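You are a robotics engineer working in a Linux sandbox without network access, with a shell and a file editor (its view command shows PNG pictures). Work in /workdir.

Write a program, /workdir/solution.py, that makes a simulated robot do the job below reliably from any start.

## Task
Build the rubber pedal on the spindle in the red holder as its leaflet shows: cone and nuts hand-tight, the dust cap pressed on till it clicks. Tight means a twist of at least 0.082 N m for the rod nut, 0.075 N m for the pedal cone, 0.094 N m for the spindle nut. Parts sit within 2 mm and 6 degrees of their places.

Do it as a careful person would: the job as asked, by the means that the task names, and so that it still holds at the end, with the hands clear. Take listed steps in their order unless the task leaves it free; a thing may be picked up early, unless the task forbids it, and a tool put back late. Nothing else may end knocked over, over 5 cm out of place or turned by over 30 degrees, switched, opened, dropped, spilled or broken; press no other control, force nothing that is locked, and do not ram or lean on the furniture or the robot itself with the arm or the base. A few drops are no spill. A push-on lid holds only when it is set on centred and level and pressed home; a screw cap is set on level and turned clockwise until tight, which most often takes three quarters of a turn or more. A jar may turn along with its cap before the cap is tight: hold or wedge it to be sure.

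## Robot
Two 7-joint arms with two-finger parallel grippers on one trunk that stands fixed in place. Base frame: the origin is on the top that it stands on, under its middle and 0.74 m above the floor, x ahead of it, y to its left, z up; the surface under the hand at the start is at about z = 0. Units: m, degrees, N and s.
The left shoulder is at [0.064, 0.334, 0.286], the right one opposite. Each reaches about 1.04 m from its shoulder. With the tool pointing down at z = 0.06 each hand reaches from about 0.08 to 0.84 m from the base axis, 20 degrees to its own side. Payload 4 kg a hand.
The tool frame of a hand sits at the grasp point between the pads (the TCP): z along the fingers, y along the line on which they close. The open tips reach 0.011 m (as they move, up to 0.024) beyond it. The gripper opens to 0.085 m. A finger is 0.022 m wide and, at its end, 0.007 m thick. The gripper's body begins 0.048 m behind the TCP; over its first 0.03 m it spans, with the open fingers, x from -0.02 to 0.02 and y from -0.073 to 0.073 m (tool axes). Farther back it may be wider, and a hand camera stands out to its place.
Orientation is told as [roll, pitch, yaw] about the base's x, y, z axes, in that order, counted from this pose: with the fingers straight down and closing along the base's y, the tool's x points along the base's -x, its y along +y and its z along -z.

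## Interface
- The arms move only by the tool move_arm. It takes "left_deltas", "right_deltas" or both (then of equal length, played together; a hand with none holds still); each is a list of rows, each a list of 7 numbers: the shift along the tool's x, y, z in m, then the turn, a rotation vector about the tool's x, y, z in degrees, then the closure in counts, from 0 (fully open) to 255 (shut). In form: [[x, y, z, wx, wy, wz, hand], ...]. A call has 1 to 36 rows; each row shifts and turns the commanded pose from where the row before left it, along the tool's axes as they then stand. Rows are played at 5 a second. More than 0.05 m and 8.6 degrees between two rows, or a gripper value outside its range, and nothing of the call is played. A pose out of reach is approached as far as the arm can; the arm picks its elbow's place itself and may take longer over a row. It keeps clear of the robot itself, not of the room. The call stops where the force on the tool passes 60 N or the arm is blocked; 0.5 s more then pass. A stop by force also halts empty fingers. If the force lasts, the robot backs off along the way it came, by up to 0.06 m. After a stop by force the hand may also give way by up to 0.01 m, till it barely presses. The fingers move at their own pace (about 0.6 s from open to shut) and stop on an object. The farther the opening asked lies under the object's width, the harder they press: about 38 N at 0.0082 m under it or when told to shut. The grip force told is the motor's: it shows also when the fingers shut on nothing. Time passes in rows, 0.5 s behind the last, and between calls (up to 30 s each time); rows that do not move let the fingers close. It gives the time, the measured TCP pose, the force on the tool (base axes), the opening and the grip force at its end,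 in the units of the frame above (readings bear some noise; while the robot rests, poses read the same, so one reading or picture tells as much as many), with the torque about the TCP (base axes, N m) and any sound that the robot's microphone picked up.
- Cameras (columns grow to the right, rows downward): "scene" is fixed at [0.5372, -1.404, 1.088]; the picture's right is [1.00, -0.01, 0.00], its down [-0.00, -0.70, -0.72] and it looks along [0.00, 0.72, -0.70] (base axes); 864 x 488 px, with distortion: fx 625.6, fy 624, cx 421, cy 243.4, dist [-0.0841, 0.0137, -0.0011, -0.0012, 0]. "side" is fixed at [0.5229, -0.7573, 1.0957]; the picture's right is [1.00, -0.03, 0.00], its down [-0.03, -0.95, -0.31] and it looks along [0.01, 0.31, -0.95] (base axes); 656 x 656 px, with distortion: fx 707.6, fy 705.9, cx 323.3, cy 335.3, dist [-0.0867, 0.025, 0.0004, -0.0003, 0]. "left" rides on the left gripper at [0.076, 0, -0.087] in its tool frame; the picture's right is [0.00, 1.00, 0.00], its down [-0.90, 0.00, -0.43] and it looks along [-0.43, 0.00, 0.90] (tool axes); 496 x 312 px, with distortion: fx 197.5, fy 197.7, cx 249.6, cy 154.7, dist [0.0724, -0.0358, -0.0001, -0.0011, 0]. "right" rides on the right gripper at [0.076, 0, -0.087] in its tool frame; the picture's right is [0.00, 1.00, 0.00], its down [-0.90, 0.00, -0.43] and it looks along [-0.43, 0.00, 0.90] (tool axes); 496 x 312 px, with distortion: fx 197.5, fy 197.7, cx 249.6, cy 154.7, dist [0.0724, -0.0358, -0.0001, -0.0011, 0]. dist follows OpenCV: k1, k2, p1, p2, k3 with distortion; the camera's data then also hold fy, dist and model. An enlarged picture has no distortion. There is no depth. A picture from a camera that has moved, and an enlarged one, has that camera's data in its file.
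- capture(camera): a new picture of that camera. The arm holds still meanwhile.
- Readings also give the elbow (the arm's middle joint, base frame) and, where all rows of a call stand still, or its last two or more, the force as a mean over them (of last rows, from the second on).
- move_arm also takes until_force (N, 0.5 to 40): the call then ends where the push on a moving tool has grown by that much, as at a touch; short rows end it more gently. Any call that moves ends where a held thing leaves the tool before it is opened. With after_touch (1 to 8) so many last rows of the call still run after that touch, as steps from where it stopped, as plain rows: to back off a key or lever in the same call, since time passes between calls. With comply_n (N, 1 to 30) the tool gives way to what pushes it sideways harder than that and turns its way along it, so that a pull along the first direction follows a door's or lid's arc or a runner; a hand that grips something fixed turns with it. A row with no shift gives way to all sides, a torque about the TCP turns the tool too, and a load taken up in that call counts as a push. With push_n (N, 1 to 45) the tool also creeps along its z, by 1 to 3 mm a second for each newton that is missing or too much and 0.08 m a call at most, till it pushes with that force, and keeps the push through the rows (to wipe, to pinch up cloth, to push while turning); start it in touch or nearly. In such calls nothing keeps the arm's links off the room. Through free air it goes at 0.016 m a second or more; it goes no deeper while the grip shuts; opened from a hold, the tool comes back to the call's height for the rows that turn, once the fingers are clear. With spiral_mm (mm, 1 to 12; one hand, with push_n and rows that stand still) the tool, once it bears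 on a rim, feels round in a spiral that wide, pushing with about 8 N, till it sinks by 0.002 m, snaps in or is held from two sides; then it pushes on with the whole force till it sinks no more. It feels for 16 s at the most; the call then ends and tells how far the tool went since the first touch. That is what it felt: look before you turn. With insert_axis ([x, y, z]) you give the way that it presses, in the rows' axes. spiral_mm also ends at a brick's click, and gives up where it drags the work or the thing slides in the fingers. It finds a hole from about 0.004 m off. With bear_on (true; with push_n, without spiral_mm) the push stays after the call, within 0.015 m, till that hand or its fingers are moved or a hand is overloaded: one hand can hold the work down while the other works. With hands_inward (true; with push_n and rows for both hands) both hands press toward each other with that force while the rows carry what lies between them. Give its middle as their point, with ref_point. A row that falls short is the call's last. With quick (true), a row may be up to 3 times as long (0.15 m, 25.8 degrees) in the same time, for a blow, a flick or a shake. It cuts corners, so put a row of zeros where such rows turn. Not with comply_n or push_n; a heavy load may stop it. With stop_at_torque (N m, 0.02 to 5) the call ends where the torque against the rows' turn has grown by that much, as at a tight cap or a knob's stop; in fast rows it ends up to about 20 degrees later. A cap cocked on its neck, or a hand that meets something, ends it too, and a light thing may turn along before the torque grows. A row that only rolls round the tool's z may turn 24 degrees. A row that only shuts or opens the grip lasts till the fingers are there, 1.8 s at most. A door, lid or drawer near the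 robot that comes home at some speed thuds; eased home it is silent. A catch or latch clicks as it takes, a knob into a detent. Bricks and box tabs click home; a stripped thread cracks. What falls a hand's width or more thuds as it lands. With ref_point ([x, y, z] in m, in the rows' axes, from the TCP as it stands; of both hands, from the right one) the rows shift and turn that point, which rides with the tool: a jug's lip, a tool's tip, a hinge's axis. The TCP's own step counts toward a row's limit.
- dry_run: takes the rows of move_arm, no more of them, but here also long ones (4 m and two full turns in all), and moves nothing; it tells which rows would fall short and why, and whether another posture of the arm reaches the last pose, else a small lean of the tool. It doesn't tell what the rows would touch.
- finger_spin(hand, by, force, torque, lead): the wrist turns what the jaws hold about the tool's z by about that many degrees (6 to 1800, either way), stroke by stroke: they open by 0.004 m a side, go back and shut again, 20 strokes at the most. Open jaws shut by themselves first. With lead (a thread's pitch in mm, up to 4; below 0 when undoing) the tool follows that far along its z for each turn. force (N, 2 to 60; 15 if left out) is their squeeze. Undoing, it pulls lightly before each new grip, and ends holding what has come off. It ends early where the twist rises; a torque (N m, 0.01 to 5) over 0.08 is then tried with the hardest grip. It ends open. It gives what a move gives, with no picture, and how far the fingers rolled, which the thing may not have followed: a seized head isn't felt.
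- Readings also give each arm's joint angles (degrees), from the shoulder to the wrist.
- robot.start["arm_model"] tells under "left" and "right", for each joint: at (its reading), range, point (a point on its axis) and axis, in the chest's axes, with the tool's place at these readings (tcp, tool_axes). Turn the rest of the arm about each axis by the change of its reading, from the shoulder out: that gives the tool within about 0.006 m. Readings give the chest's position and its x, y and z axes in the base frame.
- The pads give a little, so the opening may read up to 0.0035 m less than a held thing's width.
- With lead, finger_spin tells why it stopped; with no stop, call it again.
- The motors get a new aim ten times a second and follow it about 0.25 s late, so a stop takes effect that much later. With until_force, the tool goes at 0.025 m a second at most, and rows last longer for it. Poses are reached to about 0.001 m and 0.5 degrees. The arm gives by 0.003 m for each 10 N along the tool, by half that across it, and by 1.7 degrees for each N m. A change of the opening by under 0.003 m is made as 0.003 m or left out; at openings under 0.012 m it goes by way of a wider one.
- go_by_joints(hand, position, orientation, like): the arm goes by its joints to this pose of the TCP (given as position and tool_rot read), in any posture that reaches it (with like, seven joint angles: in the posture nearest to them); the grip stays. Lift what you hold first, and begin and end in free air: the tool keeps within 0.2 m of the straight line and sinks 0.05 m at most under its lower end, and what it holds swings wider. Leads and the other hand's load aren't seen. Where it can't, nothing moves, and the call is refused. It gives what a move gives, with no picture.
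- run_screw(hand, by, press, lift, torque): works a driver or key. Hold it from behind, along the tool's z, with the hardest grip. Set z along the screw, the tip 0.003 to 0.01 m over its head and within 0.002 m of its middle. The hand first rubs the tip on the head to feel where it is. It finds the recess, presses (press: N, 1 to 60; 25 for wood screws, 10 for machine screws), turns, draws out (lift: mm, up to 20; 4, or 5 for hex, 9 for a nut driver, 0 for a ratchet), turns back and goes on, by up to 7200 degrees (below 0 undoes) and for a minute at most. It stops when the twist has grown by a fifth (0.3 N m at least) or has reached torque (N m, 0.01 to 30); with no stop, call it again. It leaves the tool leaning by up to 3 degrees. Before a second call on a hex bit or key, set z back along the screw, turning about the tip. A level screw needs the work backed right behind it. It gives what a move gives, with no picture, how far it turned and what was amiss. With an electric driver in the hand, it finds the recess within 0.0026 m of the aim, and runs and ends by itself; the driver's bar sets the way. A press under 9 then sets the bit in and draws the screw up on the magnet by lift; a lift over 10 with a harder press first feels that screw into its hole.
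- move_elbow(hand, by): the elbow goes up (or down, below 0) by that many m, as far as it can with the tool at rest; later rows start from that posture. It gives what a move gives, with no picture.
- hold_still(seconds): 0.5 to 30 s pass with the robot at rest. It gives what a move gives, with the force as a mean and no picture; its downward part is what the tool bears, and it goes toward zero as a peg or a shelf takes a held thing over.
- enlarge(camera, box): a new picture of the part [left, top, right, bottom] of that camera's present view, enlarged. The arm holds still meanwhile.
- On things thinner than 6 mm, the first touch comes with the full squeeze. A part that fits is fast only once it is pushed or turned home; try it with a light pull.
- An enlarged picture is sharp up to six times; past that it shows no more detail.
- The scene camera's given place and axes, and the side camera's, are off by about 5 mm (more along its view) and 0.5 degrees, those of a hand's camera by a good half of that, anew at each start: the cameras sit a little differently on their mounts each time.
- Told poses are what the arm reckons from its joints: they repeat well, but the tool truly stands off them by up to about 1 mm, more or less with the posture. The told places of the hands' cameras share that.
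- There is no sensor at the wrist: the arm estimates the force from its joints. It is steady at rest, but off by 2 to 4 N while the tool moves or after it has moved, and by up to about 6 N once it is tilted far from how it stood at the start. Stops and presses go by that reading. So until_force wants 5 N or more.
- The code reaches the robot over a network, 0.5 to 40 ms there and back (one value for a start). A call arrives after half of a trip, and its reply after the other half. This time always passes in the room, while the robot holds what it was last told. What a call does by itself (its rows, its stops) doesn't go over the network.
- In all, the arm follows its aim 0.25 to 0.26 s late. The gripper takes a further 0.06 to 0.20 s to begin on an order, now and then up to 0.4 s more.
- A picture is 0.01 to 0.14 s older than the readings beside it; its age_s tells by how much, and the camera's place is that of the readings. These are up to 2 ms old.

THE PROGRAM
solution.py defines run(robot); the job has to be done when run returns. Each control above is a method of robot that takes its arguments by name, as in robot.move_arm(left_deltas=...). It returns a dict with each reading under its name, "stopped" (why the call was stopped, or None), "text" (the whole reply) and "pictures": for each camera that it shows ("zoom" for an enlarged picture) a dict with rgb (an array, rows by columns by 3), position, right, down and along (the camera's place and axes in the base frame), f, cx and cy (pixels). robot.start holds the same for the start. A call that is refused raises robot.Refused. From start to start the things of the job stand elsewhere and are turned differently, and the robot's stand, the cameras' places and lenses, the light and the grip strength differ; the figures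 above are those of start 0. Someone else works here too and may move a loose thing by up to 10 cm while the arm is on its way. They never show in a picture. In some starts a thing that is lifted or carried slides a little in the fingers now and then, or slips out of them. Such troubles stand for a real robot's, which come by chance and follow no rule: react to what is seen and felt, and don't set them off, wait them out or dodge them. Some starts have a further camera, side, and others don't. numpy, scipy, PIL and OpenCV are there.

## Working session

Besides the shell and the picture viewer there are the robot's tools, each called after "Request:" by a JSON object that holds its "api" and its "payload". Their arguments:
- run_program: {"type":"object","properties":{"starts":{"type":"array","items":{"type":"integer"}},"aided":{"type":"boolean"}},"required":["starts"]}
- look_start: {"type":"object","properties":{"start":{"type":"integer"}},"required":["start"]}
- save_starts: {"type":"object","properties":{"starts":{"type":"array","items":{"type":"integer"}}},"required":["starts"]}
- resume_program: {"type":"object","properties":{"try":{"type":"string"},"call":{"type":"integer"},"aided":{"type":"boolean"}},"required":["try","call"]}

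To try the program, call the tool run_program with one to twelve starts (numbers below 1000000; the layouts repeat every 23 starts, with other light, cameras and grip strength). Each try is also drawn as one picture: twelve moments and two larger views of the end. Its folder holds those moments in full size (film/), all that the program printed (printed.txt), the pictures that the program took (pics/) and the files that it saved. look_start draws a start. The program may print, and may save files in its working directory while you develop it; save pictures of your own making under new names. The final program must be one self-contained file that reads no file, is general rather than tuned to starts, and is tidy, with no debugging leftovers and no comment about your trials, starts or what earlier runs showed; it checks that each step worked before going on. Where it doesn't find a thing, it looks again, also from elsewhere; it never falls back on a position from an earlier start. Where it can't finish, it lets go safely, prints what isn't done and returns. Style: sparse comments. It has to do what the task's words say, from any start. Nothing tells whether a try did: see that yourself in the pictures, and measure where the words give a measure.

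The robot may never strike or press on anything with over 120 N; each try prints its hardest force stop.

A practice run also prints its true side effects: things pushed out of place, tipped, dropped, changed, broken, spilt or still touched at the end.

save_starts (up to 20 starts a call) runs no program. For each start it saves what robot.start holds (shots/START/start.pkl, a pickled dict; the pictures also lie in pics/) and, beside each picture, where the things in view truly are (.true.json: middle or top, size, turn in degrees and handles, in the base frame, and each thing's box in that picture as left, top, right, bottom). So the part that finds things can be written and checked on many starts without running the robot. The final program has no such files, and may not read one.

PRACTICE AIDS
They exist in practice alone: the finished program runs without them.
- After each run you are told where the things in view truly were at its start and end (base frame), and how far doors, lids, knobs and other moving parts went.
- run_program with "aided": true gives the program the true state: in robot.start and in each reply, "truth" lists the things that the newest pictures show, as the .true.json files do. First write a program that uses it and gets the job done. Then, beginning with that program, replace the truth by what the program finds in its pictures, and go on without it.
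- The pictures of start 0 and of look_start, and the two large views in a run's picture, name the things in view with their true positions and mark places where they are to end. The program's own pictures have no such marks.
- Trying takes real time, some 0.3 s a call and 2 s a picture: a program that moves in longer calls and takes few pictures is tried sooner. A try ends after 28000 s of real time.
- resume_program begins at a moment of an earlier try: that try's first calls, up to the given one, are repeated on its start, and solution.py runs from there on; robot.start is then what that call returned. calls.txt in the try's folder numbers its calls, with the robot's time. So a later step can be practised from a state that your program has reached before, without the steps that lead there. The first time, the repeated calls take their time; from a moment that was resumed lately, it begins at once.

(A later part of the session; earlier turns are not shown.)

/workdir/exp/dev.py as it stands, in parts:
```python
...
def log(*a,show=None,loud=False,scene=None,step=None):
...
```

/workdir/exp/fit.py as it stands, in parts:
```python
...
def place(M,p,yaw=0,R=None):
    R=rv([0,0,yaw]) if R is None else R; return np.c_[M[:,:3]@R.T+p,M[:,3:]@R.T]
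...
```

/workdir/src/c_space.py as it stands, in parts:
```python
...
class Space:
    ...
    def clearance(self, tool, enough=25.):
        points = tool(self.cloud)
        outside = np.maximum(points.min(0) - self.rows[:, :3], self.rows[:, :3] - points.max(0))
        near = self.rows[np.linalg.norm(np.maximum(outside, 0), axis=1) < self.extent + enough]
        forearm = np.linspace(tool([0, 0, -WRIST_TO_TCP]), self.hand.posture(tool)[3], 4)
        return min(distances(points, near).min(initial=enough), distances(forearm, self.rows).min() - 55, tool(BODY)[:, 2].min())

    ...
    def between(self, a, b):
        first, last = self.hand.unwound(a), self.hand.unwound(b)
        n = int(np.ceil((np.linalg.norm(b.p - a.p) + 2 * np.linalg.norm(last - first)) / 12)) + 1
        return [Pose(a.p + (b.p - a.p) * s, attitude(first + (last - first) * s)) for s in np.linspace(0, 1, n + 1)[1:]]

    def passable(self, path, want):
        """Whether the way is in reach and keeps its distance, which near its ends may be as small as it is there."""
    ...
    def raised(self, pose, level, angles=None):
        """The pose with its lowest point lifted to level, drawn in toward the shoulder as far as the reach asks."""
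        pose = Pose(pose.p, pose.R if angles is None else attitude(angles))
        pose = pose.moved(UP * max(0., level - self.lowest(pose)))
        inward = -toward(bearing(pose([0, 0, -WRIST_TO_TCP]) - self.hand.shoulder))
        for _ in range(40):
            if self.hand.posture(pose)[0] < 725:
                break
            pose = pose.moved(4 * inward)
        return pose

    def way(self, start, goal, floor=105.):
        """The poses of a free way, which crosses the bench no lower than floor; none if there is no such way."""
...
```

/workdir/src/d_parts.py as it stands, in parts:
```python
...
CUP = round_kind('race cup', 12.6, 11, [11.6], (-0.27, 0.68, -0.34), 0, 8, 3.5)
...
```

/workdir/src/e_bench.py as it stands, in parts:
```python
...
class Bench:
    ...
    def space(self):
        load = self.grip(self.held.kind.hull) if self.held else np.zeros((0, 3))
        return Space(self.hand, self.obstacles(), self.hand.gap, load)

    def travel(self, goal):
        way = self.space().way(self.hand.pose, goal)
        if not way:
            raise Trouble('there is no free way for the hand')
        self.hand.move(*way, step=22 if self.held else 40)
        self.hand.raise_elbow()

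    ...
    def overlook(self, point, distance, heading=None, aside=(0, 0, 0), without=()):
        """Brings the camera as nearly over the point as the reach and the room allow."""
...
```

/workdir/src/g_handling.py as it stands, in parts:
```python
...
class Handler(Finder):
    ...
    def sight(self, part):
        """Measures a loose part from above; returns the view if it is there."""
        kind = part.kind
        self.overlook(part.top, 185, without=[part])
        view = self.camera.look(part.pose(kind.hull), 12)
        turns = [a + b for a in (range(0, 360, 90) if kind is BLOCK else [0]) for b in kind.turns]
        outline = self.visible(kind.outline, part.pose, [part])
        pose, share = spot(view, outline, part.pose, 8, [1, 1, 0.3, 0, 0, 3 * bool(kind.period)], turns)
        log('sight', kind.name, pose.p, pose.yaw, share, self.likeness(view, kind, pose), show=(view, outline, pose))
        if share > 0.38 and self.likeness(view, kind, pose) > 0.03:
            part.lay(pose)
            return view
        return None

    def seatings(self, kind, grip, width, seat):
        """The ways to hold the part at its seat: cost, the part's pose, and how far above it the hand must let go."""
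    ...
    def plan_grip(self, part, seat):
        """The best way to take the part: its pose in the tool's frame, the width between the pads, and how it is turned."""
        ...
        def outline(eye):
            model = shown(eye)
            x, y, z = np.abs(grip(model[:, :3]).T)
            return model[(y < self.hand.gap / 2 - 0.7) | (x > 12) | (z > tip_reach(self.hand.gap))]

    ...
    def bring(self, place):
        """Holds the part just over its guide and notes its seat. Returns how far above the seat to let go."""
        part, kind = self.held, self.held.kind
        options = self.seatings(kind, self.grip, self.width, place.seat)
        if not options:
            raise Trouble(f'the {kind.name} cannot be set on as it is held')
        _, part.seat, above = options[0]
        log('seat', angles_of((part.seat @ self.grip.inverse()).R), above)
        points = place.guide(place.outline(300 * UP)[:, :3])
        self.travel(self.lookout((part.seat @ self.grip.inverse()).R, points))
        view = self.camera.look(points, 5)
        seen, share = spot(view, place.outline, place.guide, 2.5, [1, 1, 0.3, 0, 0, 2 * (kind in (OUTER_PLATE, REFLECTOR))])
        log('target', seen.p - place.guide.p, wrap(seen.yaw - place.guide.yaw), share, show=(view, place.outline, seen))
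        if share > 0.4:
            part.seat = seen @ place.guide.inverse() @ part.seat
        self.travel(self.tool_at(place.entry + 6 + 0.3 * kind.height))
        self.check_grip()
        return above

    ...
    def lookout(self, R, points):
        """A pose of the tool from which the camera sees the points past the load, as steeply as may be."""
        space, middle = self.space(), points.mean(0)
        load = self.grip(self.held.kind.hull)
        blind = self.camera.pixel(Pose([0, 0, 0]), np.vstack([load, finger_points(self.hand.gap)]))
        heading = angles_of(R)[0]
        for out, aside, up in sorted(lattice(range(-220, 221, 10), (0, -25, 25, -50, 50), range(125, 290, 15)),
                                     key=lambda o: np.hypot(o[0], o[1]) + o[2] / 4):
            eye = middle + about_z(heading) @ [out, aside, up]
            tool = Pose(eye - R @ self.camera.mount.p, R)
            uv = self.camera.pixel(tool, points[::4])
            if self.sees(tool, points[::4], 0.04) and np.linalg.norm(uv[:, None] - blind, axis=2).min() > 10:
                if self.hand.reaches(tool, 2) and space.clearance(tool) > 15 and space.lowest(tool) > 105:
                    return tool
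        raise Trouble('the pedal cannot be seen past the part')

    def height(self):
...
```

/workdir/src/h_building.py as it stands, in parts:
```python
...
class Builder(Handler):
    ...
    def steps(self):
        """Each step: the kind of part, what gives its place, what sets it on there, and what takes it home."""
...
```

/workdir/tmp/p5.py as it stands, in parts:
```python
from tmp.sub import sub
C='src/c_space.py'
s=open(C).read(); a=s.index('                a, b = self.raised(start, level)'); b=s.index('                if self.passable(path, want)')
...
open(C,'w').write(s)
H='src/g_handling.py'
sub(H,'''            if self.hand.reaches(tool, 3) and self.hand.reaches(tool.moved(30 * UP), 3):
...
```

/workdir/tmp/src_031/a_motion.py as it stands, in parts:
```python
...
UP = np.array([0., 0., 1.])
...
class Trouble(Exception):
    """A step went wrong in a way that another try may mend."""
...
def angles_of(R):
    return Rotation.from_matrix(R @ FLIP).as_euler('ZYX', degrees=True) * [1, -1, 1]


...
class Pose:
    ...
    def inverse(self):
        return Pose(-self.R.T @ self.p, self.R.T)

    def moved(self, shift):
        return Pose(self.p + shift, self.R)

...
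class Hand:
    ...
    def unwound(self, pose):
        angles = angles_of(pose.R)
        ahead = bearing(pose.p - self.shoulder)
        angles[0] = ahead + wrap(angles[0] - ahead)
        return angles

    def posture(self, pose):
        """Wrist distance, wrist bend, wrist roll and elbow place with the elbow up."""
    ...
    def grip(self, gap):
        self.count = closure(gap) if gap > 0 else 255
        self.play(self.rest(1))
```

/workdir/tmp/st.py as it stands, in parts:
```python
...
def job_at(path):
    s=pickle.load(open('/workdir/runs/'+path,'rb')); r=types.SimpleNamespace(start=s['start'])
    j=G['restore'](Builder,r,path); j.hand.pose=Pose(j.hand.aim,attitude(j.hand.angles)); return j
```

```bash
cd /workdir && cat > tmp/t54.py <<'E'
from tmp.st import *
j=job_at('030_start2/state_11.pkl'); part=[p for p in j.parts if p.kind is CUP][0]
print(j.holder.p,j.holder.yaw,j.holder.inverse()(part.pose.p))
def tr(T): j.hand.pose=T
j.travel=tr; j.hand.gap=85; j.overlook(part.top,185,without=[part]); print(j.hand.pose.p,j.hand.unwound(j.hand.pose))
pl=j.steps()[11][1]()
g,w,_=j.plan_grip(part,pl.seat); o=j.seatings(CUP,g,w,pl.seat); print([(round(c),angles_of((p@g.inverse()).R).round(),a) for c,p,a in o])
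j.held,j.grip,j.width,j.hand.gap=part,g,w,w; a=(part.pose@g.inverse()).moved(14*UP); sp=j.space()
for c,pose,above in o:
    b=j.lookout((pose@g.inverse()).R,pl.guide(pl.outline(300*UP)[:,:3])); W=sp.way(a,b); print(j.hand.unwound(b).round(),np.round(j.hand.posture(b)[:3]),len(W))
b=j.lookout((o[0][1]@g.inverse()).R,pl.guide(pl.outline(300*UP)[:,:3]))
print(np.round(j.hand.posture(a)[:3]),sp.clearance(a))
for lv in (105,165):
    r=sp.raised(a,lv); print(lv,r.p,sp.passable([a,r],9),[round(float(sp.clearance(p))) for p in sp.between(a,r)],[np.round(j.hand.posture(p)[:3]).tolist() for p in sp.between(r,sp.raised(b,lv))[::4]])
E
./py tmp/t54.py
```

```text
[ 658.16 -318.55   -0.46] -44.97658452070175 [284.63 214.92   0.  ]
[ 905.29 -362.7   122.09] [-1.98 30.   -0.  ]
grip race cup 70.19 [24.76 60.    0.  ] 25.2 room 5.09 slant 60.0
[(20, array([-65.,  60.,   0.]), 0), (22, array([-50.,  60.,  -0.]), 0), (24, array([-80.,  60.,   0.]), 0), (28, array([-35.,  60.,   0.]), 0), (29, array([85., 60., -0.]), 2), (30, array([70., 60.,  0.]), 6), (35, array([100.,  60.,   0.]), 2), (35, array([-95.,  60.,   0.]), 2), (39, array([55., 60., -0.]), 9), (46, array([40., 60.,  0.]), 9)]
[-65.  60.   0.] [ 555.   74. -134.] 0
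[-50.  60.  -0.] [ 473.   62. -141.] 0
[-80.  60.   0.] [ 634.   90. -128.] 0
[-35.  60.   0.] [ 394.   53. -153.] 0
[85. 60. -0.] [641.  92. 128.] 4
[70. 60.  0.] [562.  75. 135.] 4
[100.  60.   0.] [713. 111. 121.] 4
[-95.  60.   0.] [ 707.  108. -121.] 0
[55. 60. -0.] [480.  63. 143.] 4
[40. 60.  0.] [400.  54. 155.] 4
[716.  34.  86.] 12.92469752268178
105 [ 999.31 -373.28  131.07] True [14, 16, 19, 23, 25, 25, 25, 25, 25] [[697.0, 32.0, 83.0], [649.0, 21.0, 103.0], [607.0, 15.0, 136.0], [572.0, 15.0, 175.0], [545.0, 21.0, -161.0], [525.0, 27.0, -149.0], [514.0, 34.0, -142.0], [510.0, 41.0, -138.0], [513.0, 48.0, -135.0], [520.0, 55.0, -134.0], [531.0, 62.0, -133.0], [544.0, 69.0, -133.0]]
165 [ 999.31 -373.28  191.07] True [14, 16, 20, 24, 25, 25, 25, 25, 25, 25, 25, 25, 25, 25] [[699.0, 35.0, 74.0], [650.0, 21.0, 88.0], [608.0, 12.0, 117.0], [573.0, 10.0, 175.0], [546.0, 16.0, -151.0], [527.0, 25.0, -139.0], [516.0, 33.0, -133.0], [513.0, 41.0, -131.0], [516.0, 49.0, -129.0], [525.0, 57.0, -129.0], [536.0, 65.0, -129.0], [550.0, 72.0, -130.0]]
```

```bash
cd /workdir && cat > tmp/p6.py <<'E'
from tmp.sub import sub
H='src/g_handling.py'
sub('src/c_space.py','for _ in range(40):','for _ in range(80):')
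sub(H,'''        options = self.seatings(kind, self.grip, self.width, place.seat)
        if not options:
            raise Trouble(f'the {kind.name} cannot be set on as it is held')
        _, part.seat, above = options[0]
        log('seat', angles_of((part.seat @ self.grip.inverse()).R), above)
        points = place.guide(place.outline(300 * UP)[:, :3])
        self.travel(self.lookout((part.seat @ self.grip.inverse()).R, points))
''','''        points = place.guide(place.outline(300 * UP)[:, :3])
        for _, part.seat, above in self.seatings(kind, self.grip, self.width, place.seat):
            lookout = self.lookout((part.seat @ self.grip.inverse()).R, points)
            if lookout and self.space().way(self.hand.pose, lookout):
                break
        else:
            raise Trouble(f'the {kind.name} cannot be set on as it is held')
        log('seat', angles_of((part.seat @ self.grip.inverse()).R), above)
        self.travel(lookout)
''')
sub(H,"        raise Trouble('the pedal cannot be seen past the part')\n","        return None\n")
E
./py tmp/p6.py; ./py tmp/t54.py | head -9 | cut -c1-100; ./dv.sh drop
```

```text
[ 658.16 -318.55   -0.46] -44.97658452070175 [284.63 214.92   0.  ]
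[ 905.29 -362.7   122.09] [-1.98 30.   -0.  ]
grip race cup 70.19 [24.76 60.    0.  ] 25.2 room 5.09 slant 60.0
[(20, array([-65.,  60.,   0.]), 0), (22, array([-50.,  60.,  -0.]), 0), (24, array([-80.,  60.,   0
[-65.  60.   0.] [ 555.   74. -134.] 6
[-50.  60.  -0.] [ 473.   62. -141.] 6
[-80.  60.   0.] [ 634.   90. -128.] 6
[-35.  60.   0.] [ 394.   53. -153.] 6
[85. 60. -0.] [641.  92. 128.] 4
```

Request:
{"api": "run_program", "payload": {"starts": [2,10,14], "aided": true}}

```text
start 2: the program ran to its end; ended at 1776 s after 1262 calls; force stops 0; side effects: none; picture: runs/032_start2/film.png
truly, at the start (base frame, m): dust seal middle [0.411, -0.263, 0.021], turned -50.0 degrees; pedal ball race middle [0.438, -0.295, 0.021], turned -50.0 degrees; inner plate middle [0.712, -0.455, 0.043], turned 42.0 degrees; pedal barrel middle [0.59, -0.508, 0.033], turned -18.0 degrees; tread block middle [0.533, -0.418, 0.033], turned 98.0 degrees; tread block middle [0.604, -0.115, 0.033], turned 137.0 degrees; pedal reflector middle [0.77, -0.33, 0.031], turned -72.0 degrees; pedal reflector middle [0.785, -0.377, 0.031], turned -72.0 degrees; outer plate middle [0.918, -0.447, 0.014], turned -59.0 degrees; race cup middle [1.012, -0.367, 0.005], turned 37.0 degrees; pedal ball race middle [0.465, -0.327, 0.021], turned -50.0 degrees; brass washer middle [0.492, -0.36, 0.02], turned -50.0 degrees; rod nut middle [0.629, -0.411, 0.004], turned 131.0 degrees; rod nut middle [0.759, -0.531, 0.004], turned 128.0 degrees; pedal cone middle [0.55, -0.179, 0.007], turned 74.0 degrees; spindle nut middle [0.606, -0.549, 0.004], turned -180.0 degrees
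truly, at the end (base frame, m): dust seal middle [0.657, -0.318, 0.032], turned -22.0 degrees; pedal ball race middle [0.657, -0.318, 0.036], turned 40.0 degrees; inner plate middle [0.658, -0.318, 0.077], turned 134.0 degrees; pedal barrel middle [0.658, -0.318, 0.074], turned -108.0 degrees; tread block middle [0.679, -0.34, 0.074], turned -47.0 degrees; tread block middle [0.638, -0.298, 0.074], turned 135.0 degrees; pedal reflector middle [0.684, -0.345, 0.081], turned 133.0 degrees; pedal reflector middle [0.633, -0.293, 0.081], turned 135.0 degrees; outer plate middle [0.663, -0.127, 0.002], turned -44.0 degrees; race cup middle [1.012, -0.367, 0.005], turned 37.0 degrees; pedal ball race middle [0.465, -0.327, 0.021], turned -51.0 degrees; brass washer middle [0.492, -0.36, 0.02], turned -51.0 degrees; rod nut middle [0.629, -0.411, 0.004], turned 131.0 degrees; rod nut middle [0.759, -0.531, 0.004], turned 128.0 degrees; pedal cone middle [0.55, -0.179, 0.007], turned 74.0 degrees; spindle nut middle [0.606, -0.549, 0.004], turned -180.0 degrees
TROUBLE 3 the barrel has slipped out
TROUBLE 3 the barrel has been moved
TROUBLE 4 the tread block has been moved
TROUBLE 4 the tread block was not found again
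TROUBLE 4 the tread block was not found again
TROUBLE 6 the reflector has slipped out
TROUBLE 8 a move was stopped: stopped in row 9 (right hand): the held thing left the tool; the commanded pose is now the
TROUBLE 8 the outer plate cannot be reached
TROUBLE 8 the outer plate cannot be reached
TROUBLE 8 the outer plate cannot be reached
TROUBLE 8 the outer plate cannot be reached
TROUBLE 8 the outer plate cannot be reached
GAVE UP 8 the outer plate cannot be reached

start 10: the program ran to its end; ended at 331 s after 337 calls; force stops 0; side effects: none; picture: runs/032_start10/film.png
truly, at the start (base frame, m): dust seal middle [0.449, -0.184, 0.021], turned -61.0 degrees; pedal ball race middle [0.47, -0.221, 0.021], turned -61.0 degrees; inner plate middle [0.632, -0.426, 0.043], turned -59.0 degrees; pedal barrel middle [0.508, -0.087, 0.033], turned -157.0 degrees; tread block middle [0.705, -0.219, 0.033], turned -10.0 degrees; tread block middle [0.545, -0.192, 0.033], turned 44.0 degrees; pedal reflector middle [0.739, -0.295, 0.031], turned -48.0 degrees; pedal reflector middle [0.773, -0.332, 0.031], turned -48.0 degrees; outer plate middle [0.904, -0.505, 0.014], turned -26.0 degrees; race cup middle [0.743, -0.552, 0.005], turned -88.0 degrees; pedal ball race middle [0.49, -0.257, 0.021], turned -61.0 degrees; brass washer middle [0.511, -0.294, 0.02], turned -61.0 degrees; rod nut middle [0.746, -0.381, 0.004], turned 159.0 degrees; rod nut middle [0.48, -0.425, 0.004], turned 105.0 degrees; pedal cone middle [0.957, -0.478, 0.007], turned 123.0 degrees; spindle nut middle [0.44, -0.299, 0.004], turned 91.0 degrees
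truly, at the end (base frame, m): dust seal middle [0.657, -0.318, 0.032], turned -62.0 degrees; pedal ball race middle [0.658, -0.318, 0.036], turned -45.0 degrees; inner plate middle [0.658, -0.318, 0.077], turned -45.0 degrees; pedal barrel middle [1.139, -0.328, 0.009], turned 16.0 degrees; tread block middle [0.705, -0.219, 0.033], turned -10.0 degrees; tread block middle [0.545, -0.192, 0.033], turned 44.0 degrees; pedal reflector middle [0.739, -0.295, 0.031], turned -48.0 degrees; pedal reflector middle [0.773, -0.332, 0.031], turned -48.0 degrees; outer plate middle [0.904, -0.505, 0.014], turned -26.0 degrees; race cup middle [0.743, -0.552, 0.005], turned -88.0 degrees; pedal ball race middle [0.49, -0.257, 0.021], turned -61.0 degrees; brass washer middle [0.511, -0.294, 0.02], turned -61.0 degrees; rod nut middle [0.746, -0.381, 0.004], turned 159.0 degrees; rod nut middle [0.48, -0.425, 0.004], turned 105.0 degrees; pedal cone middle [0.957, -0.478, 0.007], turned 123.0 degrees; spindle nut middle [0.44, -0.299, 0.004], turned 91.0 degrees
TROUBLE 3 the barrel cannot be reached
TROUBLE 3 the barrel cannot be reached
TROUBLE 3 the barrel cannot be reached
TROUBLE 3 the barrel cannot be reached
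TROUBLE 3 the barrel cannot be reached
GAVE UP 3 the barrel cannot be reached

start 14: the program ran to its end; ended at 553 s after 401 calls; force stops 0; side effects: none; picture: runs/032_start14/film.png
truly, at the start (base frame, m): dust seal middle [0.343, -0.261, 0.021], turned -45.0 degrees; pedal ball race middle [0.373, -0.291, 0.021], turned -45.0 degrees; inner plate middle [0.548, -0.273, 0.043], turned -48.0 degrees; pedal barrel middle [0.475, -0.112, 0.033], turned 134.0 degrees; tread block middle [0.505, -0.305, 0.033], turned -67.0 degrees; tread block middle [0.452, -0.23, 0.033], turned 93.0 degrees; pedal reflector middle [0.785, -0.322, 0.031], turned -39.0 degrees; pedal reflector middle [0.824, -0.353, 0.031], turned -39.0 degrees; outer plate middle [0.936, -0.426, 0.014], turned -13.0 degrees; race cup middle [0.666, -0.611, 0.005], turned -132.0 degrees; pedal ball race middle [0.403, -0.32, 0.021], turned -45.0 degrees; brass washer middle [0.433, -0.35, 0.02], turned -45.0 degrees; rod nut middle [0.656, -0.438, 0.004], turned 72.0 degrees; rod nut middle [0.638, -0.538, 0.004], turned -77.0 degrees; pedal cone middle [0.699, -0.251, 0.007], turned 61.0 degrees; spindle nut middle [0.876, -0.57, 0.004], turned 130.0 degrees
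truly, at the end (base frame, m): dust seal middle [0.658, -0.319, 0.032], turned 163.0 degrees; pedal ball race middle [0.657, -0.318, 0.036], turned 0.0 degrees; inner plate middle [0.658, -0.318, 0.077], turned -45.0 degrees; pedal barrel middle [0.658, -0.318, 0.074], turned 164.0 degrees; tread block middle [0.512, -0.148, 0.013], turned 8.0 degrees; tread block middle [0.679, -0.339, 0.074], turned -45.0 degrees; pedal reflector middle [0.785, -0.322, 0.031], turned -39.0 degrees; pedal reflector middle [0.824, -0.353, 0.031], turned -39.0 degrees; outer plate middle [0.936, -0.426, 0.014], turned -13.0 degrees; race cup middle [0.666, -0.611, 0.005], turned -132.0 degrees; pedal ball race middle [0.403, -0.32, 0.021], turned -45.0 degrees; brass washer middle [0.433, -0.35, 0.02], turned -45.0 degrees; rod nut middle [0.656, -0.438, 0.004], turned 72.0 degrees; rod nut middle [0.638, -0.538, 0.004], turned -77.0 degrees; pedal cone middle [0.699, -0.251, 0.007], turned 61.0 degrees; spindle nut middle [0.876, -0.57, 0.004], turned 130.0 degrees
TROUBLE 5 there is no free way for the hand
TROUBLE 5 there is no free way for the hand
TROUBLE 5 there is no free way for the hand
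TROUBLE 5 there is no free way for the hand
TROUBLE 5 there is no free way for the hand
GAVE UP 5 there is no free way for the hand
```

```bash
cd /workdir; sed -n '/STEP 3/,/STEP 9/p' runs/032_start2/log.txt | grep -v "inspect2\|SAVED\|likeness\|sink\|HEARD" | sed 's/| true.*tilt/tilt/' | cut -c1-135 | head -150
```

```text
[178] === STEP 3 barrel
[180] sight barrel [ 590.85 -508.56   -0.38] 45.11 0.59 0.66 #52
[180] grip barrel 0.52 [-19.89   0.     0.  ] 16.60 room 25.00 slant 0.00
[183] hover [-0.01  0.07 -0.03] 0.61 #53
[183] both [ 590.81 -508.48   -0.42] 45.11 0.63
[185] at [0.11 0.62 0.02]
[186] gap 16.80 28.80 [0.2 0.1 2.2]
[187] held [-0.15  0.13 -0.  ] [ 0.2   0.11 -0.  ] 0.66 16.80 tilt 0 dyaw -0.1 #54
[189] held [-0.13  0.05 -0.02] [ 0.14 -0.03 -0.01] 0.88 16.80 tilt 0 dyaw -0.1 #55
[193] DROP barrel [-127.86  -55.55    0.  ] 1.89
[193] TROUBLE 3 induced drop
[194]   WORLD pedal barrel [ 491. -257.    9.] holder [-161.7  -74.5    9.4] yaw -105.00 tilt 90
[219] found barrel Fallen 16.60 [ 491.8  -257.75   -0.38] 165.33 0.79
[221] sight barrel [ 490.93 -257.91   -0.38] 165.12 0.54 0.75 #59
[221] grip barrel 51.19 [-14.88   0.     0.  ] 16.60 room 20.80 slant 90.00
[224] hover [-0.6   0.11 -0.01] 0.54 #60
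[224] both [ 490.86 -257.94   -0.02] 165.73 0.51
[228] at [ 0.77 -0.    0.22]
[229] gap 16.80 24.80 [-0.7  0.   2.2]
[230] held [0.11 0.13 0.  ] [-0.   -0.18  0.31] 0.85 16.80 tilt 90 dyaw 0.1 #61
[231] STOPPED move_arm stopped in row 6 (right hand): the held thing left the tool; the commanded pose is now the measured one
[231] TROUBLE 3 the barrel has slipped out
[257] found barrel Fallen 16.60 [ 490.88 -256.92   -0.38] 165.52 0.80
[259] sight barrel [ 490.22 -256.87   -0.39] 165.80 0.54 0.78 #65
[259] grip barrel 51.17 [-14.2  -0.   -0. ] 16.60 room 21.38 slant 90.00
[262] hover [-0.59  1.13  0.  ] 0.56 #66
[262] both [ 490.43 -255.94   -0.28] 165.18 0.42
[266] at [-0.17 -0.39 -0.84]
[267] gap 16.80 26.40 [-0.2  0.5  1.9]
[268] held [-0.35  0.03  0.  ] [-0.   -0.06  0.03] 0.83 16.80 tilt 90 dyaw -0.3 #67
[270] held [-0.02  0.01  0.02] [-0.   -0.02  0.02] 0.83 16.80 tilt 90 dyaw 0.5 #68
[270] aside [ 120. -120.    0.] 60.00 [-120.13   -0.12   -0.1 ]
[280] sight barrel [ 658.42 -488.35   -0.43] 61.17 0.52 0.95 #69
[280] grip barrel 20.45 [-118.83  -35.      0.  ] 16.60 room 25.00 slant 55.00
[283] hover [ 1.91  1.33 -0.02] 0.29 #70
[283] TROUBLE 3 the barrel has been moved
[284]   WORLD pedal barrel [ 659. -489.    8.] holder [ 121.1 -119.9    8.4] yaw 150.00 tilt 90
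[289] sight barrel [ 659.49 -489.25   -0.44] 61.63 0.56 0.99 #71
[289] grip barrel 20.46 [-118.37  -35.      0.  ] 16.60 room 25.00 slant 55.00
[292] hover [2.05 2.17 0.07] 0.42 #72
[292] both [ 660.67 -488.04    0.12] 59.94 0.48
[296] at [-1.17 -0.31  0.39]
[297] gap 16.80 27.20 [1.1 0.1 1.2]
[298] held [0.24 0.   0.34] [-0.39 -0.01 -0.58] 0.71 16.80 tilt 90 dyaw -0.5 #73
[300] held [ 0.02 -0.   -0.05] [-0.19 -0.07 -0.27] 0.82 16.80 tilt 90 dyaw -0.2 #74
[300] seat [43.62 54.97  1.59] 0
[303] target [-0.46 -0.22  0.01] 0.00 0.63 #75
[305] held [-0.28  0.1  -0.2 ] [0.02 0.22 0.03] 0.79 16.80 tilt 178 dyaw 0.3 #76
[307] held [ 0.01  0.01 -0.  ] [0.03 0.16 0.04] 0.80 16.80 tilt 178 dyaw -0.2 #77
[307] settled [  0.25   0.54 103.86]
[318] inspect barrel [0.05 0.41 0.51] 0.00 0.68 #78
[319]   WORLD pedal barrel [ 658. -318.   74.] holder [-0.5  0.3 74.4] yaw -107.00 tilt 180
[319] === STEP 4 tread block
[322] sight tread block [ 533.04 -418.21   -0.37] 98.11 0.84 0.91 #80
[322] grip tread block 8.38 [98.11 -0.   -0.  ] 24 room 19.70 slant 0.00
[325] hover [0.22 0.18 0.04] 0.77 #81
[325] both [ 533.19 -418.19   -0.55] 98.07 0.76
[329] at [ 0.15  0.34 -0.1 ]
[330] gap 24.00 28.40 [0.4 0.6 2.6]
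[331] held [-0.1   0.11 -0.  ] [-0.19  0.03  0.05] 0.77 24.00 tilt 0 dyaw -0.1 #82
[333] held [-0.   -0.01  0.02] [-0.13 -0.01 -0.02] 0.80 24.00 tilt 0 dyaw -0.1 #83
[338] DROP tread block [160.37 -42.69   0.  ] 69.01
[338] TROUBLE 4 induced drop
[339]   WORLD tread block [ 716. -422.   13.] holder [114.1 -32.2  13.4] yaw -45.00 tilt 90
[364] found tread block Fallen 24.50 [ 716.32 -422.13   -0.38] 136.62 0.72
[366] sight tread block [ 716.13 -422.88   -0.4 ] 135.85 0.48 0.65 #87
[368] end 0.68 [0.32, 0.25, 0.68, 0.53] [-1.27  0.25  0.07] #88
[370] end 0.68 [0.49, 0.64, 0.52, 0.68] [-1.38  0.2   0.08] #89
[370] grip tread block 51.89 [-44.15  -0.     0.  ] 24.50 room 13.53 slant 90.00
[373] hover [ 0.44  1.19 -0.01] 0.50 #90
[373] both [ 716.22 -422.42    0.72] 135.83 0.54
[376] at [-0.22 -0.2   0.59]
[377] gap 24.00 26.90 [-0.5 -0.3  1.5]
[378] held [-0.09 -0.12 -0.  ] [ 0.01  0.01 -0.15] 0.31 24.00 tilt 90 dyaw 14.3 #91
[380] held [-0.    0.04 -0.01] [ 0.03 -0.02 -0.14] 0.26 24.00 tilt 90 dyaw -19.8 #92
[380] aside [ 120. -120.    0.] -165.00 [15.08  0.11 -0.03]
[389] sight tread block [ 658.61 -489.32   -0.4 ] -164.46 0.50 0.68 #93
[391] end 0.61 [0.23, 0.27, 0.61, 0.49] [-1.    0.21  0.09] #94
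[393] end 0.44 [0.43, 0.35, 0.44, 0.36] [-1.37  0.2   0.08] #95
[393] grip tread block 51.56 [15.54  0.    0.  ] 24.50 room 25.00 slant 90.00
[396] hover [-0.67  1.13  0.  ] 0.48 #96
[396] both [ 658.37 -489.11    0.35] -164.30 0.57
[399] at [0.25 0.14 0.12]
[400] gap 24.00 29.10 [0.1 0.3 2.6]
[401] held [ 0.19  0.05 -0.  ] [ 0.01 -0.   -0.03] 0.23 24.00 tilt 90 dyaw -134.8 #97
[403] held [-0.07  0.01 -0.  ] [0.   0.05 0.  ] 0.22 24.00 tilt 90 dyaw -149.9 #98
[403] aside [ 120. -120.    0.] -165.00 [14.97 -0.15  0.19]
[406] STOPPED move_arm stopped in row 16 (right hand): the force on the tool changed by as much as was asked; the commanded pose now li
[410] sight tread block [ 658.29 -487.57   -0.41] -165.21 0.50 0.61 #99
[412] end 0.68 [0.32, 0.52, 0.68, 0.23] [-1.    0.21  0.09] #100
[414] end 0.44 [0.44, 0.21, 0.44, 0.36] [-1.37  0.19  0.08] #101
[414] grip tread block 51.51 [14.79  0.   -0.  ] 24.50 room 25.00 slant 90.00
[417] hover [-0.02 -0.11 -0.01] 0.50 #102
[417] both [ 658.27 -487.65   -0.37] -165.13 0.50
[419] at [0.76 0.46 0.  ]
[420] gap 24.00 28.60 [-0.5 -1.8  2.1]
[421] held [-0.16  0.21 -0.  ] [-0.    0.03 -0.1 ] 0.26 24.00 tilt 90 dyaw -22.4 #103
[423] held [0.   0.   0.01] [-0.    0.11 -0.04] 0.22 24.00 tilt 90 dyaw -50.7 #104
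[423] aside [ 120. -120.    0.] -165.00 [14.98  0.06  0.01]
[430] sight tread block [ 659.1  -487.46   -0.41] -165.09 0.50 0.57 #105
[432] end 0.69 [0.32, 0.51, 0.69, 0.51] [-0.96  0.2   0.08] #106
[434] end 0.49 [0.44, 0.49, 0.45, 0.36] [-1.39  0.2   0.08] #107
[434] grip tread block 51.52 [14.91  0.   -0.  ] 24.50 room 25.00 slant 90.00
[437] hover [ 0.03 -1.29 -0.01] 0.52 #108
[437] both [ 659.24 -488.57    0.22] -165.03 0.52
[438] at [ 0.48 -0.71  0.89]
[439] gap 24.00 28.40 [-2.3  0.6  1.3]
[440] held [0.27 0.14 0.  ] [-0.02 -0.01 -0.14] 0.21 24.00 tilt 90 dyaw 173.5 #109
[442] held [-0.01 -0.    0.02] [-0.01 -0.03 -0.  ] 0.17 24.00 tilt 90 dyaw 172.8 #110
[442] aside [ 120. -120.    0.] -165.00 [15.09  0.34 -0.07]
[451] sight tread block [ 658.77 -487.55   -0.4 ] -164.91 0.48 0.63 #111
[453] end 0.69 [0.32, 0.51, 0.69, 0.25] [-0.99  0.21  0.08] #112
[455] end 0.44 [0.44, 0.22, 0.44, 0.42] [-1.35  0.2   0.08] #113
[455] grip tread block 51.53 [15.09  0.   -0.  ] 24.50 room 25.00 slant 90.00
[458] hover [-1.69 -1.12  0.  ] 0.00 #114
[458] TROUBLE 4 the tread block has been moved
[459]   WORLD tread block [ 710. -457.   13.] holder [134.6 -61.2  13.4] yaw 55.00 tilt 90
[464] sight tread block [ 664.38 -494.6    -0.4 ] -170.24 0.05 0.11 #115
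[536] found tread block Fallen 24.50 [ 708.85 -458.03   -0.38] 16.17 0.62
[538] sight tread block [ 709.45 -456.56   -0.4 ] 16.38 0.48 0.75 #126
[540] end 0.58 [0.47, 0.47, 0.45, 0.58] [-1.35  0.22  0.08] #127
[542] end 0.60 [0.25, 0.43, 0.6, 0.26] [-0.99  0.2   0.08] #128
[542] grip tread block 51.40 [16.38  0.   -0.  ] 24.50 room 25.00 slant 90.00
[545] hover [-0.12 -0.19 -0.  ] 0.59 #129
[545] both [ 709.39 -456.62   -0.12] 16.49 0.49
[549] at [-0.94  0.6   0.25]
[550] gap 24.00 26.10 [ 0.2 -0.6  1.3]
[551] held [-1.28  0.15 -0.  ] [-0.02  0.    0.08] 0.20 24.00 tilt 90 dyaw 168.7 #130
[553] held [-0.02 -0.03 -0.  ] [-0.02  0.01  0.04] 0.18 24.00 tilt 90 dyaw 127.1 #131
[553] aside [ 120. -120.    0.] 15.00 [15.22 -0.01 -0.37]
[556] STOPPED move_arm stopped in row 16 (right hand): the force on the tool changed by as much as was asked; the commanded pose now li
[560] sight tread block [ 658.77 -487.6    -0.4 ] 14.84 0.52 0.73 #132
[562] end 0.44 [0.44, 0.21, 0.44, 0.36] [-1.46  0.19  0.08] #133
[564] end 0.69 [0.32, 0.51, 0.69, 0.26] [-0.92  0.21  0.08] #134
[564] grip tread block 51.51 [14.84  0.    0.  ] 24.50 room 25.00 slant 90.00
[567] hover [-0.04 -0.67  0.01] 0.64 #135
[567] both [ 658.79 -488.06    0.01] 14.91 0.52
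[570] at [-0.33 -0.16  0.08]
[571] gap 24.00 27.80 [-0.2  0.2  2. ]
[572] held [-0.56 -0.03  0.  ] [-0.    0.03 -0.19] 0.26 24.00 tilt 90 dyaw -14.3 #136
[574] held [-0.04  0.02  0.01] [ 0.01  0.08 -0.02] 0.21 24.00 tilt 90 dyaw -25.8 #137
[574] aside [ 120. -120.    0.] 15.00 [14.98 -0.2   0.09]
[580] STOPPED move_arm stopped in row 16 (right hand): the force on the tool changed by as much as was asked; the commanded pose now li
[584] sight tread block [ 657.91 -487.77   -0.4 ] 15.27 0.52 0.77 #138
[586] end 0.44 [0.44, 0.21, 0.44, 0.36] [-1.41  0.18  0.08] #139
[588] end 0.69 [0.32, 0.43, 0.69, 0.51] [-0.94  0.21  0.09] #140
[588] grip tread block 51.54 [15.27  0.   -0.  ] 24.50 room 25.00 slant 90.00
[591] hover [ 0.05 -0.45  0.  ] 0.58 #141
[591] both [ 657.89 -487.84   -0.31] 15.38 0.52
[594] at [-0.71  0.28  0.96]
```

```bash
cd /workdir && ls -la --time-style=full-iso runs/032_*/{state_0.pkl,log.txt} | cut -c30-; sed -n '/STEP 5/,$p' runs/032_start2/log.txt | grep -v "inspect2\|SAVED\|likeness\|sink\|HEARD\| at \| gap " | sed 's/| true.*tilt/tilt/' | cut -c1-135 | head -130; python3 vw.py 032_start2 "[59,61,70,73,88,89,94,95,91]" 3 0.8
```

```text
829 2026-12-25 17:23:38.047320554 +0000 runs/032_start10/log.txt
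025 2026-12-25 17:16:46.327908229 +0000 runs/032_start10/state_0.pkl
170 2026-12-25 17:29:01.525351833 +0000 runs/032_start14/log.txt
021 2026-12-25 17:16:52.676826116 +0000 runs/032_start14/state_0.pkl
670 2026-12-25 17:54:37.099413105 +0000 runs/032_start2/log.txt
021 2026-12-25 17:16:58.663304909 +0000 runs/032_start2/state_0.pkl
[896] === STEP 5 tread block
[899] sight tread block [ 604.74 -115.57   -0.37] 137.57 0.77 0.86 #225
[899] grip tread block 6.46 [-42.43   0.    -0.  ] 24 room 25.00 slant 0.00
[902] hover [ 0.17 -0.01  0.03] 0.77 #226
[902] both [ 604.78 -115.55   -0.51] 137.45 0.69
[908] held [-0.6  -0.04  0.  ] [ 0.01 -0.08  0.05] 0.57 24.00 tilt 0 dyaw -0.4 #227
[910] held [-0.03  0.    0.03] [ 0.02 -0.06  0.04] 0.57 24.00 tilt 0 dyaw -0.3 #228
[914] DROP tread block [-220.54  -28.47    0.  ] 67.01
[914] TROUBLE 5 induced drop
[915]   WORLD tread block [ 502. -197.   33.] holder [-196.4  -24.3   33.4] yaw -93.00 tilt 0
[940] found tread block Kind 66 [ 502.17 -197.18   -0.38] -92.14 0.77
[942] sight tread block [ 502.21 -196.96   -0.38] -92.96 0.71 0.84 #232
[942] grip tread block 6.72 [87.04  0.   -0.  ] 24 room 25.00 slant 0.00
[945] hover [-0.11  0.14  0.02] 0.75 #233
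[945] both [ 502.18 -196.96   -0.54] -92.84 0.71
[949] held [-0.36  0.14 -0.  ] [ 0.09 -0.08 -0.12] 0.73 24.00 tilt 0 dyaw -0.3 #234
[951] held [-0.05 -0.01  0.03] [ 0.03 -0.05 -0.  ] 0.68 24.00 tilt 0 dyaw -0.3 #235
[951] seat [-45.06   0.22   0.08] 0
[953] target [-0.2  -0.8  -0.03] 0.00 0.77 #236
[955] held [-0.02 -0.01  0.05] [ 0.01 -0.03 -0.05] 0.62 24.00 tilt 0 dyaw -0.0 #237
[958] held [-0.03  0.01  0.03] [0.   0.   0.04] 0.64 24.00 tilt 1 dyaw 0.0 #238
[958] settled [ 0.11  0.16 84.65]
[968] inspect tread block [ 0.5   0.9  -0.54] -0.76 0.54 #239
[969]   WORLD tread block [ 638. -298.   74.] holder [-28.8   0.4  74.4] yaw 135.00 tilt 0
[969] === STEP 6 reflector
[971] sight reflector [ 770.6  -330.55    4.61] 108.46 0.74 0.35 #241
[971] grip reflector 42.02 [-71.54  -0.     0.  ] 14.70 room 21.43 slant 0.00
[974] hover [-0.78  0.97 -0.02] 0.87 #242
[974] both [ 769.96 -330.03    5.28] 107.62 0.87
[980] held [-0.15  0.26  0.  ] [ 0.05 -0.01 -0.27] 0.52 14.90 tilt 0 dyaw 0.1 #243
[982] held [-0.04 -0.06 -0.03] [ 0.13 -0.04  0.16] 0.80 14.90 tilt 0 dyaw 0.2 #244
[987] DROP reflector [142.32 -76.16   0.  ] 24.31
[987] TROUBLE 6 induced drop
[988]   WORLD pedal reflector [ 704. -437.    2.] holder [116.2 -51.3   2.4] yaw 27.00 tilt 90
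[1013] found reflector Fallen 3.40 [ 704.96 -437.53   -0.38] 117.44 0.88
[1015] sight reflector [ 704.49 -437.3    -0.34] 117.38 0.82 0.97 #248
[1015] grip reflector 52.61 [-62.62  -0.     0.  ] 14.70 room 25.00 slant 90.00
[1018] hover [ 0.45 -0.31  0.14] 1.00 #249
[1018] both [ 704.63 -437.27   -0.54] 117.34 0.74
[1020] STOPPED move_arm stopped in row 10 (right hand): the force on the tool changed by as much as was asked; the commanded pose now l
[1020] touch [0.52 0.27 0.69] [-0.6  1.4  2.6] -0.47
[1022] held [-0.74  0.18 -0.  ] [-0.01 -0.05  0.03] 0.89 14.90 tilt 90 dyaw -50.7 #250
[1024] held [-0.11 -0.03 -0.08] [-0.01  0.17 -0.09] 0.92 14.90 tilt 90 dyaw 19.1 #251
[1024] aside [ 120. -120.    0.] 60.00 [-119.8    -0.02    0.02]
[1031] sight reflector [ 659.66 -488.34   -0.4 ] 59.97 0.98 0.97 #252
[1031] grip reflector 20.48 [-120.03  -35.      0.  ] 14.70 room 25.00 slant 55.00
[1034] hover [-1.3  -1.64  0.05] 0.92 #253
[1034] both [ 659.15 -488.65   -0.58] 59.99 0.65
[1036] STOPPED move_arm stopped in row 10 (right hand): the force on the tool changed by as much as was asked; the commanded pose now l
[1036] touch [ 0.1  -0.54  0.52] [2.1 1.7 1.8] -0.29
[1038] held [-0.21  0.37 -0.3 ] [ 0.    0.15 -0.27] 0.61 14.90 tilt 90 dyaw 7.9 #254
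[1039] STOPPED move_arm stopped in row 6 (right hand): the held thing left the tool; the commanded pose is now the measured one
[1039] TROUBLE 6 the reflector has slipped out
[1040]   WORLD pedal reflector [ 658. -490.    2.] holder [ 121.1 -121.3    2.4] yaw -120.00 tilt 90
[1065] found reflector Fallen 3.40 [ 658.52 -490.14   -0.38] 60.11 0.94
[1067] sight reflector [ 658.67 -489.62   -0.35] 60.47 0.86 0.97 #258
[1067] grip reflector 20.47 [-119.53  -35.      0.  ] 14.70 room 25.00 slant 55.00
[1070] hover [-1.38 -1.43 -0.02] 1.00 #259
[1070] both [ 658.   -489.78   -0.57] 60.52 0.58
[1073] STOPPED move_arm stopped in row 10 (right hand): the force on the tool changed by as much as was asked; the commanded pose now l
[1073] touch [ 0.32 -0.23  0.21] [0.  0.8 2.1] -0.25
[1075] held [-0.26  0.25 -0.37] [-0.09  0.17 -0.12] 0.70 14.90 tilt 90 dyaw 87.6 #260
[1077] held [-0.01 -0.06 -0.02] [-0.13  0.   -0.04] 0.72 14.90 tilt 90 dyaw -35.6 #261
[1077] seat [-44.84  54.82   0.17] 26
[1080] target [-0.85 -0.    0.02] -1.39 0.74 #262
[1082] held [0.   0.03 0.02] [-0.15  0.21 -0.05] 0.62 14.90 tilt 180 dyaw 0.2 #263
[1084] held [-0.01 -0.03  0.  ] [ 0.02  0.08 -0.06] 0.62 14.90 tilt 179 dyaw 0.2 #264
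[1084] settled [ 0.84  0.08 54.49]
[1088] held [ 0.   -0.04 -0.03] [ 0.01 -0.1   0.11] 0.57 14.90 tilt 180 dyaw 0.3 #265
[1088] foot [ 6.5  -0.61 58.84] 0.18
[1099] inspect reflector [ 0.61  0.35 -0.52] 0.60 0.97 #266
[1100]   WORLD pedal reflector [ 684. -345.   81.] holder [37.  -0.4 81.4] yaw 134.00 tilt 180
[1100] === STEP 7 reflector
[1102] sight reflector [ 785.85 -377.59    4.63] 107.47 0.84 0.33 #268
[1102] grip reflector 43.80 [-72.53   5.     0.  ] 14.70 room 21.43 slant 5.00
[1105] hover [-0.83  0.08  0.03] 0.63 #269
[1105] both [ 785.15 -377.81    5.23] 107.72 0.72
[1110] held [-0.1  -0.08 -0.01] [ 0.12  0.   -0.19] 0.55 14.90 tilt 0 dyaw 0.1 #270
[1112] held [-0.15  0.01 -0.11] [ 0.04 -0.08 -0.05] 0.77 14.90 tilt 0 dyaw 0.0 #271
[1116] DROP reflector [-166.35  -49.97    0.  ] 24.69
[1116] TROUBLE 7 induced drop
[1117]   WORLD pedal reflector [ 538. -253.    2.] holder [-131.3  -38.5    2.4] yaw 132.00 tilt 90
[1142] found reflector Fallen 3.40 [ 538.34 -253.51   -0.38] 142.32 0.57
[1144] sight reflector [ 538.83 -253.64   -0.34] 142.52 0.82 0.93 #275
[1144] grip reflector 18.80 [142.52 -35.    -0.  ] 14.70 room 25.00 slant 55.00
[1147] hover [-1.24  1.32  0.07] 0.82 #276
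[1147] both [ 538.56 -253.13   -0.47] 142.60 0.63
[1150] STOPPED move_arm stopped in row 8 (right hand): the force on the tool changed by as much as was asked; the commanded pose now li
[1150] touch [0.6  0.54 0.38] [-0.9  0.4  3.5] -0.45
[1152] held [ 0.21 -0.29  0.3 ] [-0.02 -0.45  0.09] 0.54 14.90 tilt 90 dyaw 20.9 #277
[1154] held [ 0.07 -0.01  0.04] [-0.24 -0.25  0.3 ] 0.55 14.90 tilt 90 dyaw 81.0 #278
[1154] seat [-45.06  55.6   -0.19] 18
[1158] target [ 0.17 -0.13  0.06] 0.22 0.79 #279
[1160] held [-1.35  0.    0.99] [0.17 0.51 0.04] 0.82 14.90 tilt 178 dyaw 0.3 #280
[1171] held [-0.02  0.06  0.02] [0.04 0.03 0.03] 0.82 14.90 tilt 179 dyaw 0.3 #281
[1171] settled [ 0.56 -0.01 54.51]
[1175] held [-0.03  0.07  0.01] [ 0.17 -0.04 -0.03] 0.78 14.90 tilt 179 dyaw 0.2 #282
[1175] foot [ 6.89  0.45 59.64] 0.24
[1185] inspect reflector [ 0.18 -0.35  0.54] -0.58 0.55 #283
[1186]   WORLD pedal reflector [ 633. -293.   81.] holder [-35.8   0.4  81.4] yaw 134.00 tilt 179
[1186] === STEP 8 outer plate
[1188] sight outer plate [ 918.   -447.13   11.75] 121.25 1.00 0.99 #285
[1188] grip outer plate 83.60 [-58.75  45.     4.  ] 26.40 room 6.03 slant 45.14
[1191] hover [ 0.09 -0.18 -0.17] 1.00 #286
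[1191] both [ 918.03 -447.18   11.67] 121.23 1.00
[1197] held [0.41 0.18 0.41] [ 0.86 -0.03 -0.85] 0.89 26.40 tilt 0 dyaw -0.5 #287
[1199] held [ 0.09 -0.06 -0.04] [ 0.05  0.1  -0.02] 0.93 26.40 tilt 0 dyaw -0.6 #288
[1199] seat [-46.34  44.96   4.05] 0
[1201] target [-0.1   0.57 -0.03] -1.11 0.65 #289
[1202] STOPPED move_arm stopped in row 9 (right hand): the held thing left the tool; the commanded pose is now the measured one
[1202] TROUBLE 8 a move was stopped: stopped in row 9 (right hand): the held thing left the tool; the commanded pose is now the
[1203]   WORLD outer plate [ 663. -127.    3.] holder [-131.9  139.     3.4] yaw -44.00 tilt 175
[1228] found outer plate Kind 3 [ 663.45 -127.79   -0.39] 135.95 0.90
[1231] sight outer plate [ 663.09 -127.32   -0.22] 135.87 1.00 0.99 #293
[1231] TROUBLE 8 the outer plate cannot be reached
[1237] sight outer plate [ 663.16 -127.15   -0.07] 135.86 0.99 0.99 #294
[1237] TROUBLE 8 the outer plate cannot be reached
[1243] sight outer plate [ 663.11 -127.27   -0.01] 135.85 1.00 0.98 #295
[1243] TROUBLE 8 the outer plate cannot be reached
[1249] sight outer plate [ 663.2  -127.28    0.11] 135.86 0.98 0.99 #296
[1249] TROUBLE 8 the outer plate cannot be reached
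[1255] sight outer plate [ 663.06 -127.3     0.16] 135.86 0.98 0.99 #297
[1255] TROUBLE 8 the outer plate cannot be reached
[1256] GAVE UP 8 the outer plate cannot be reached
```

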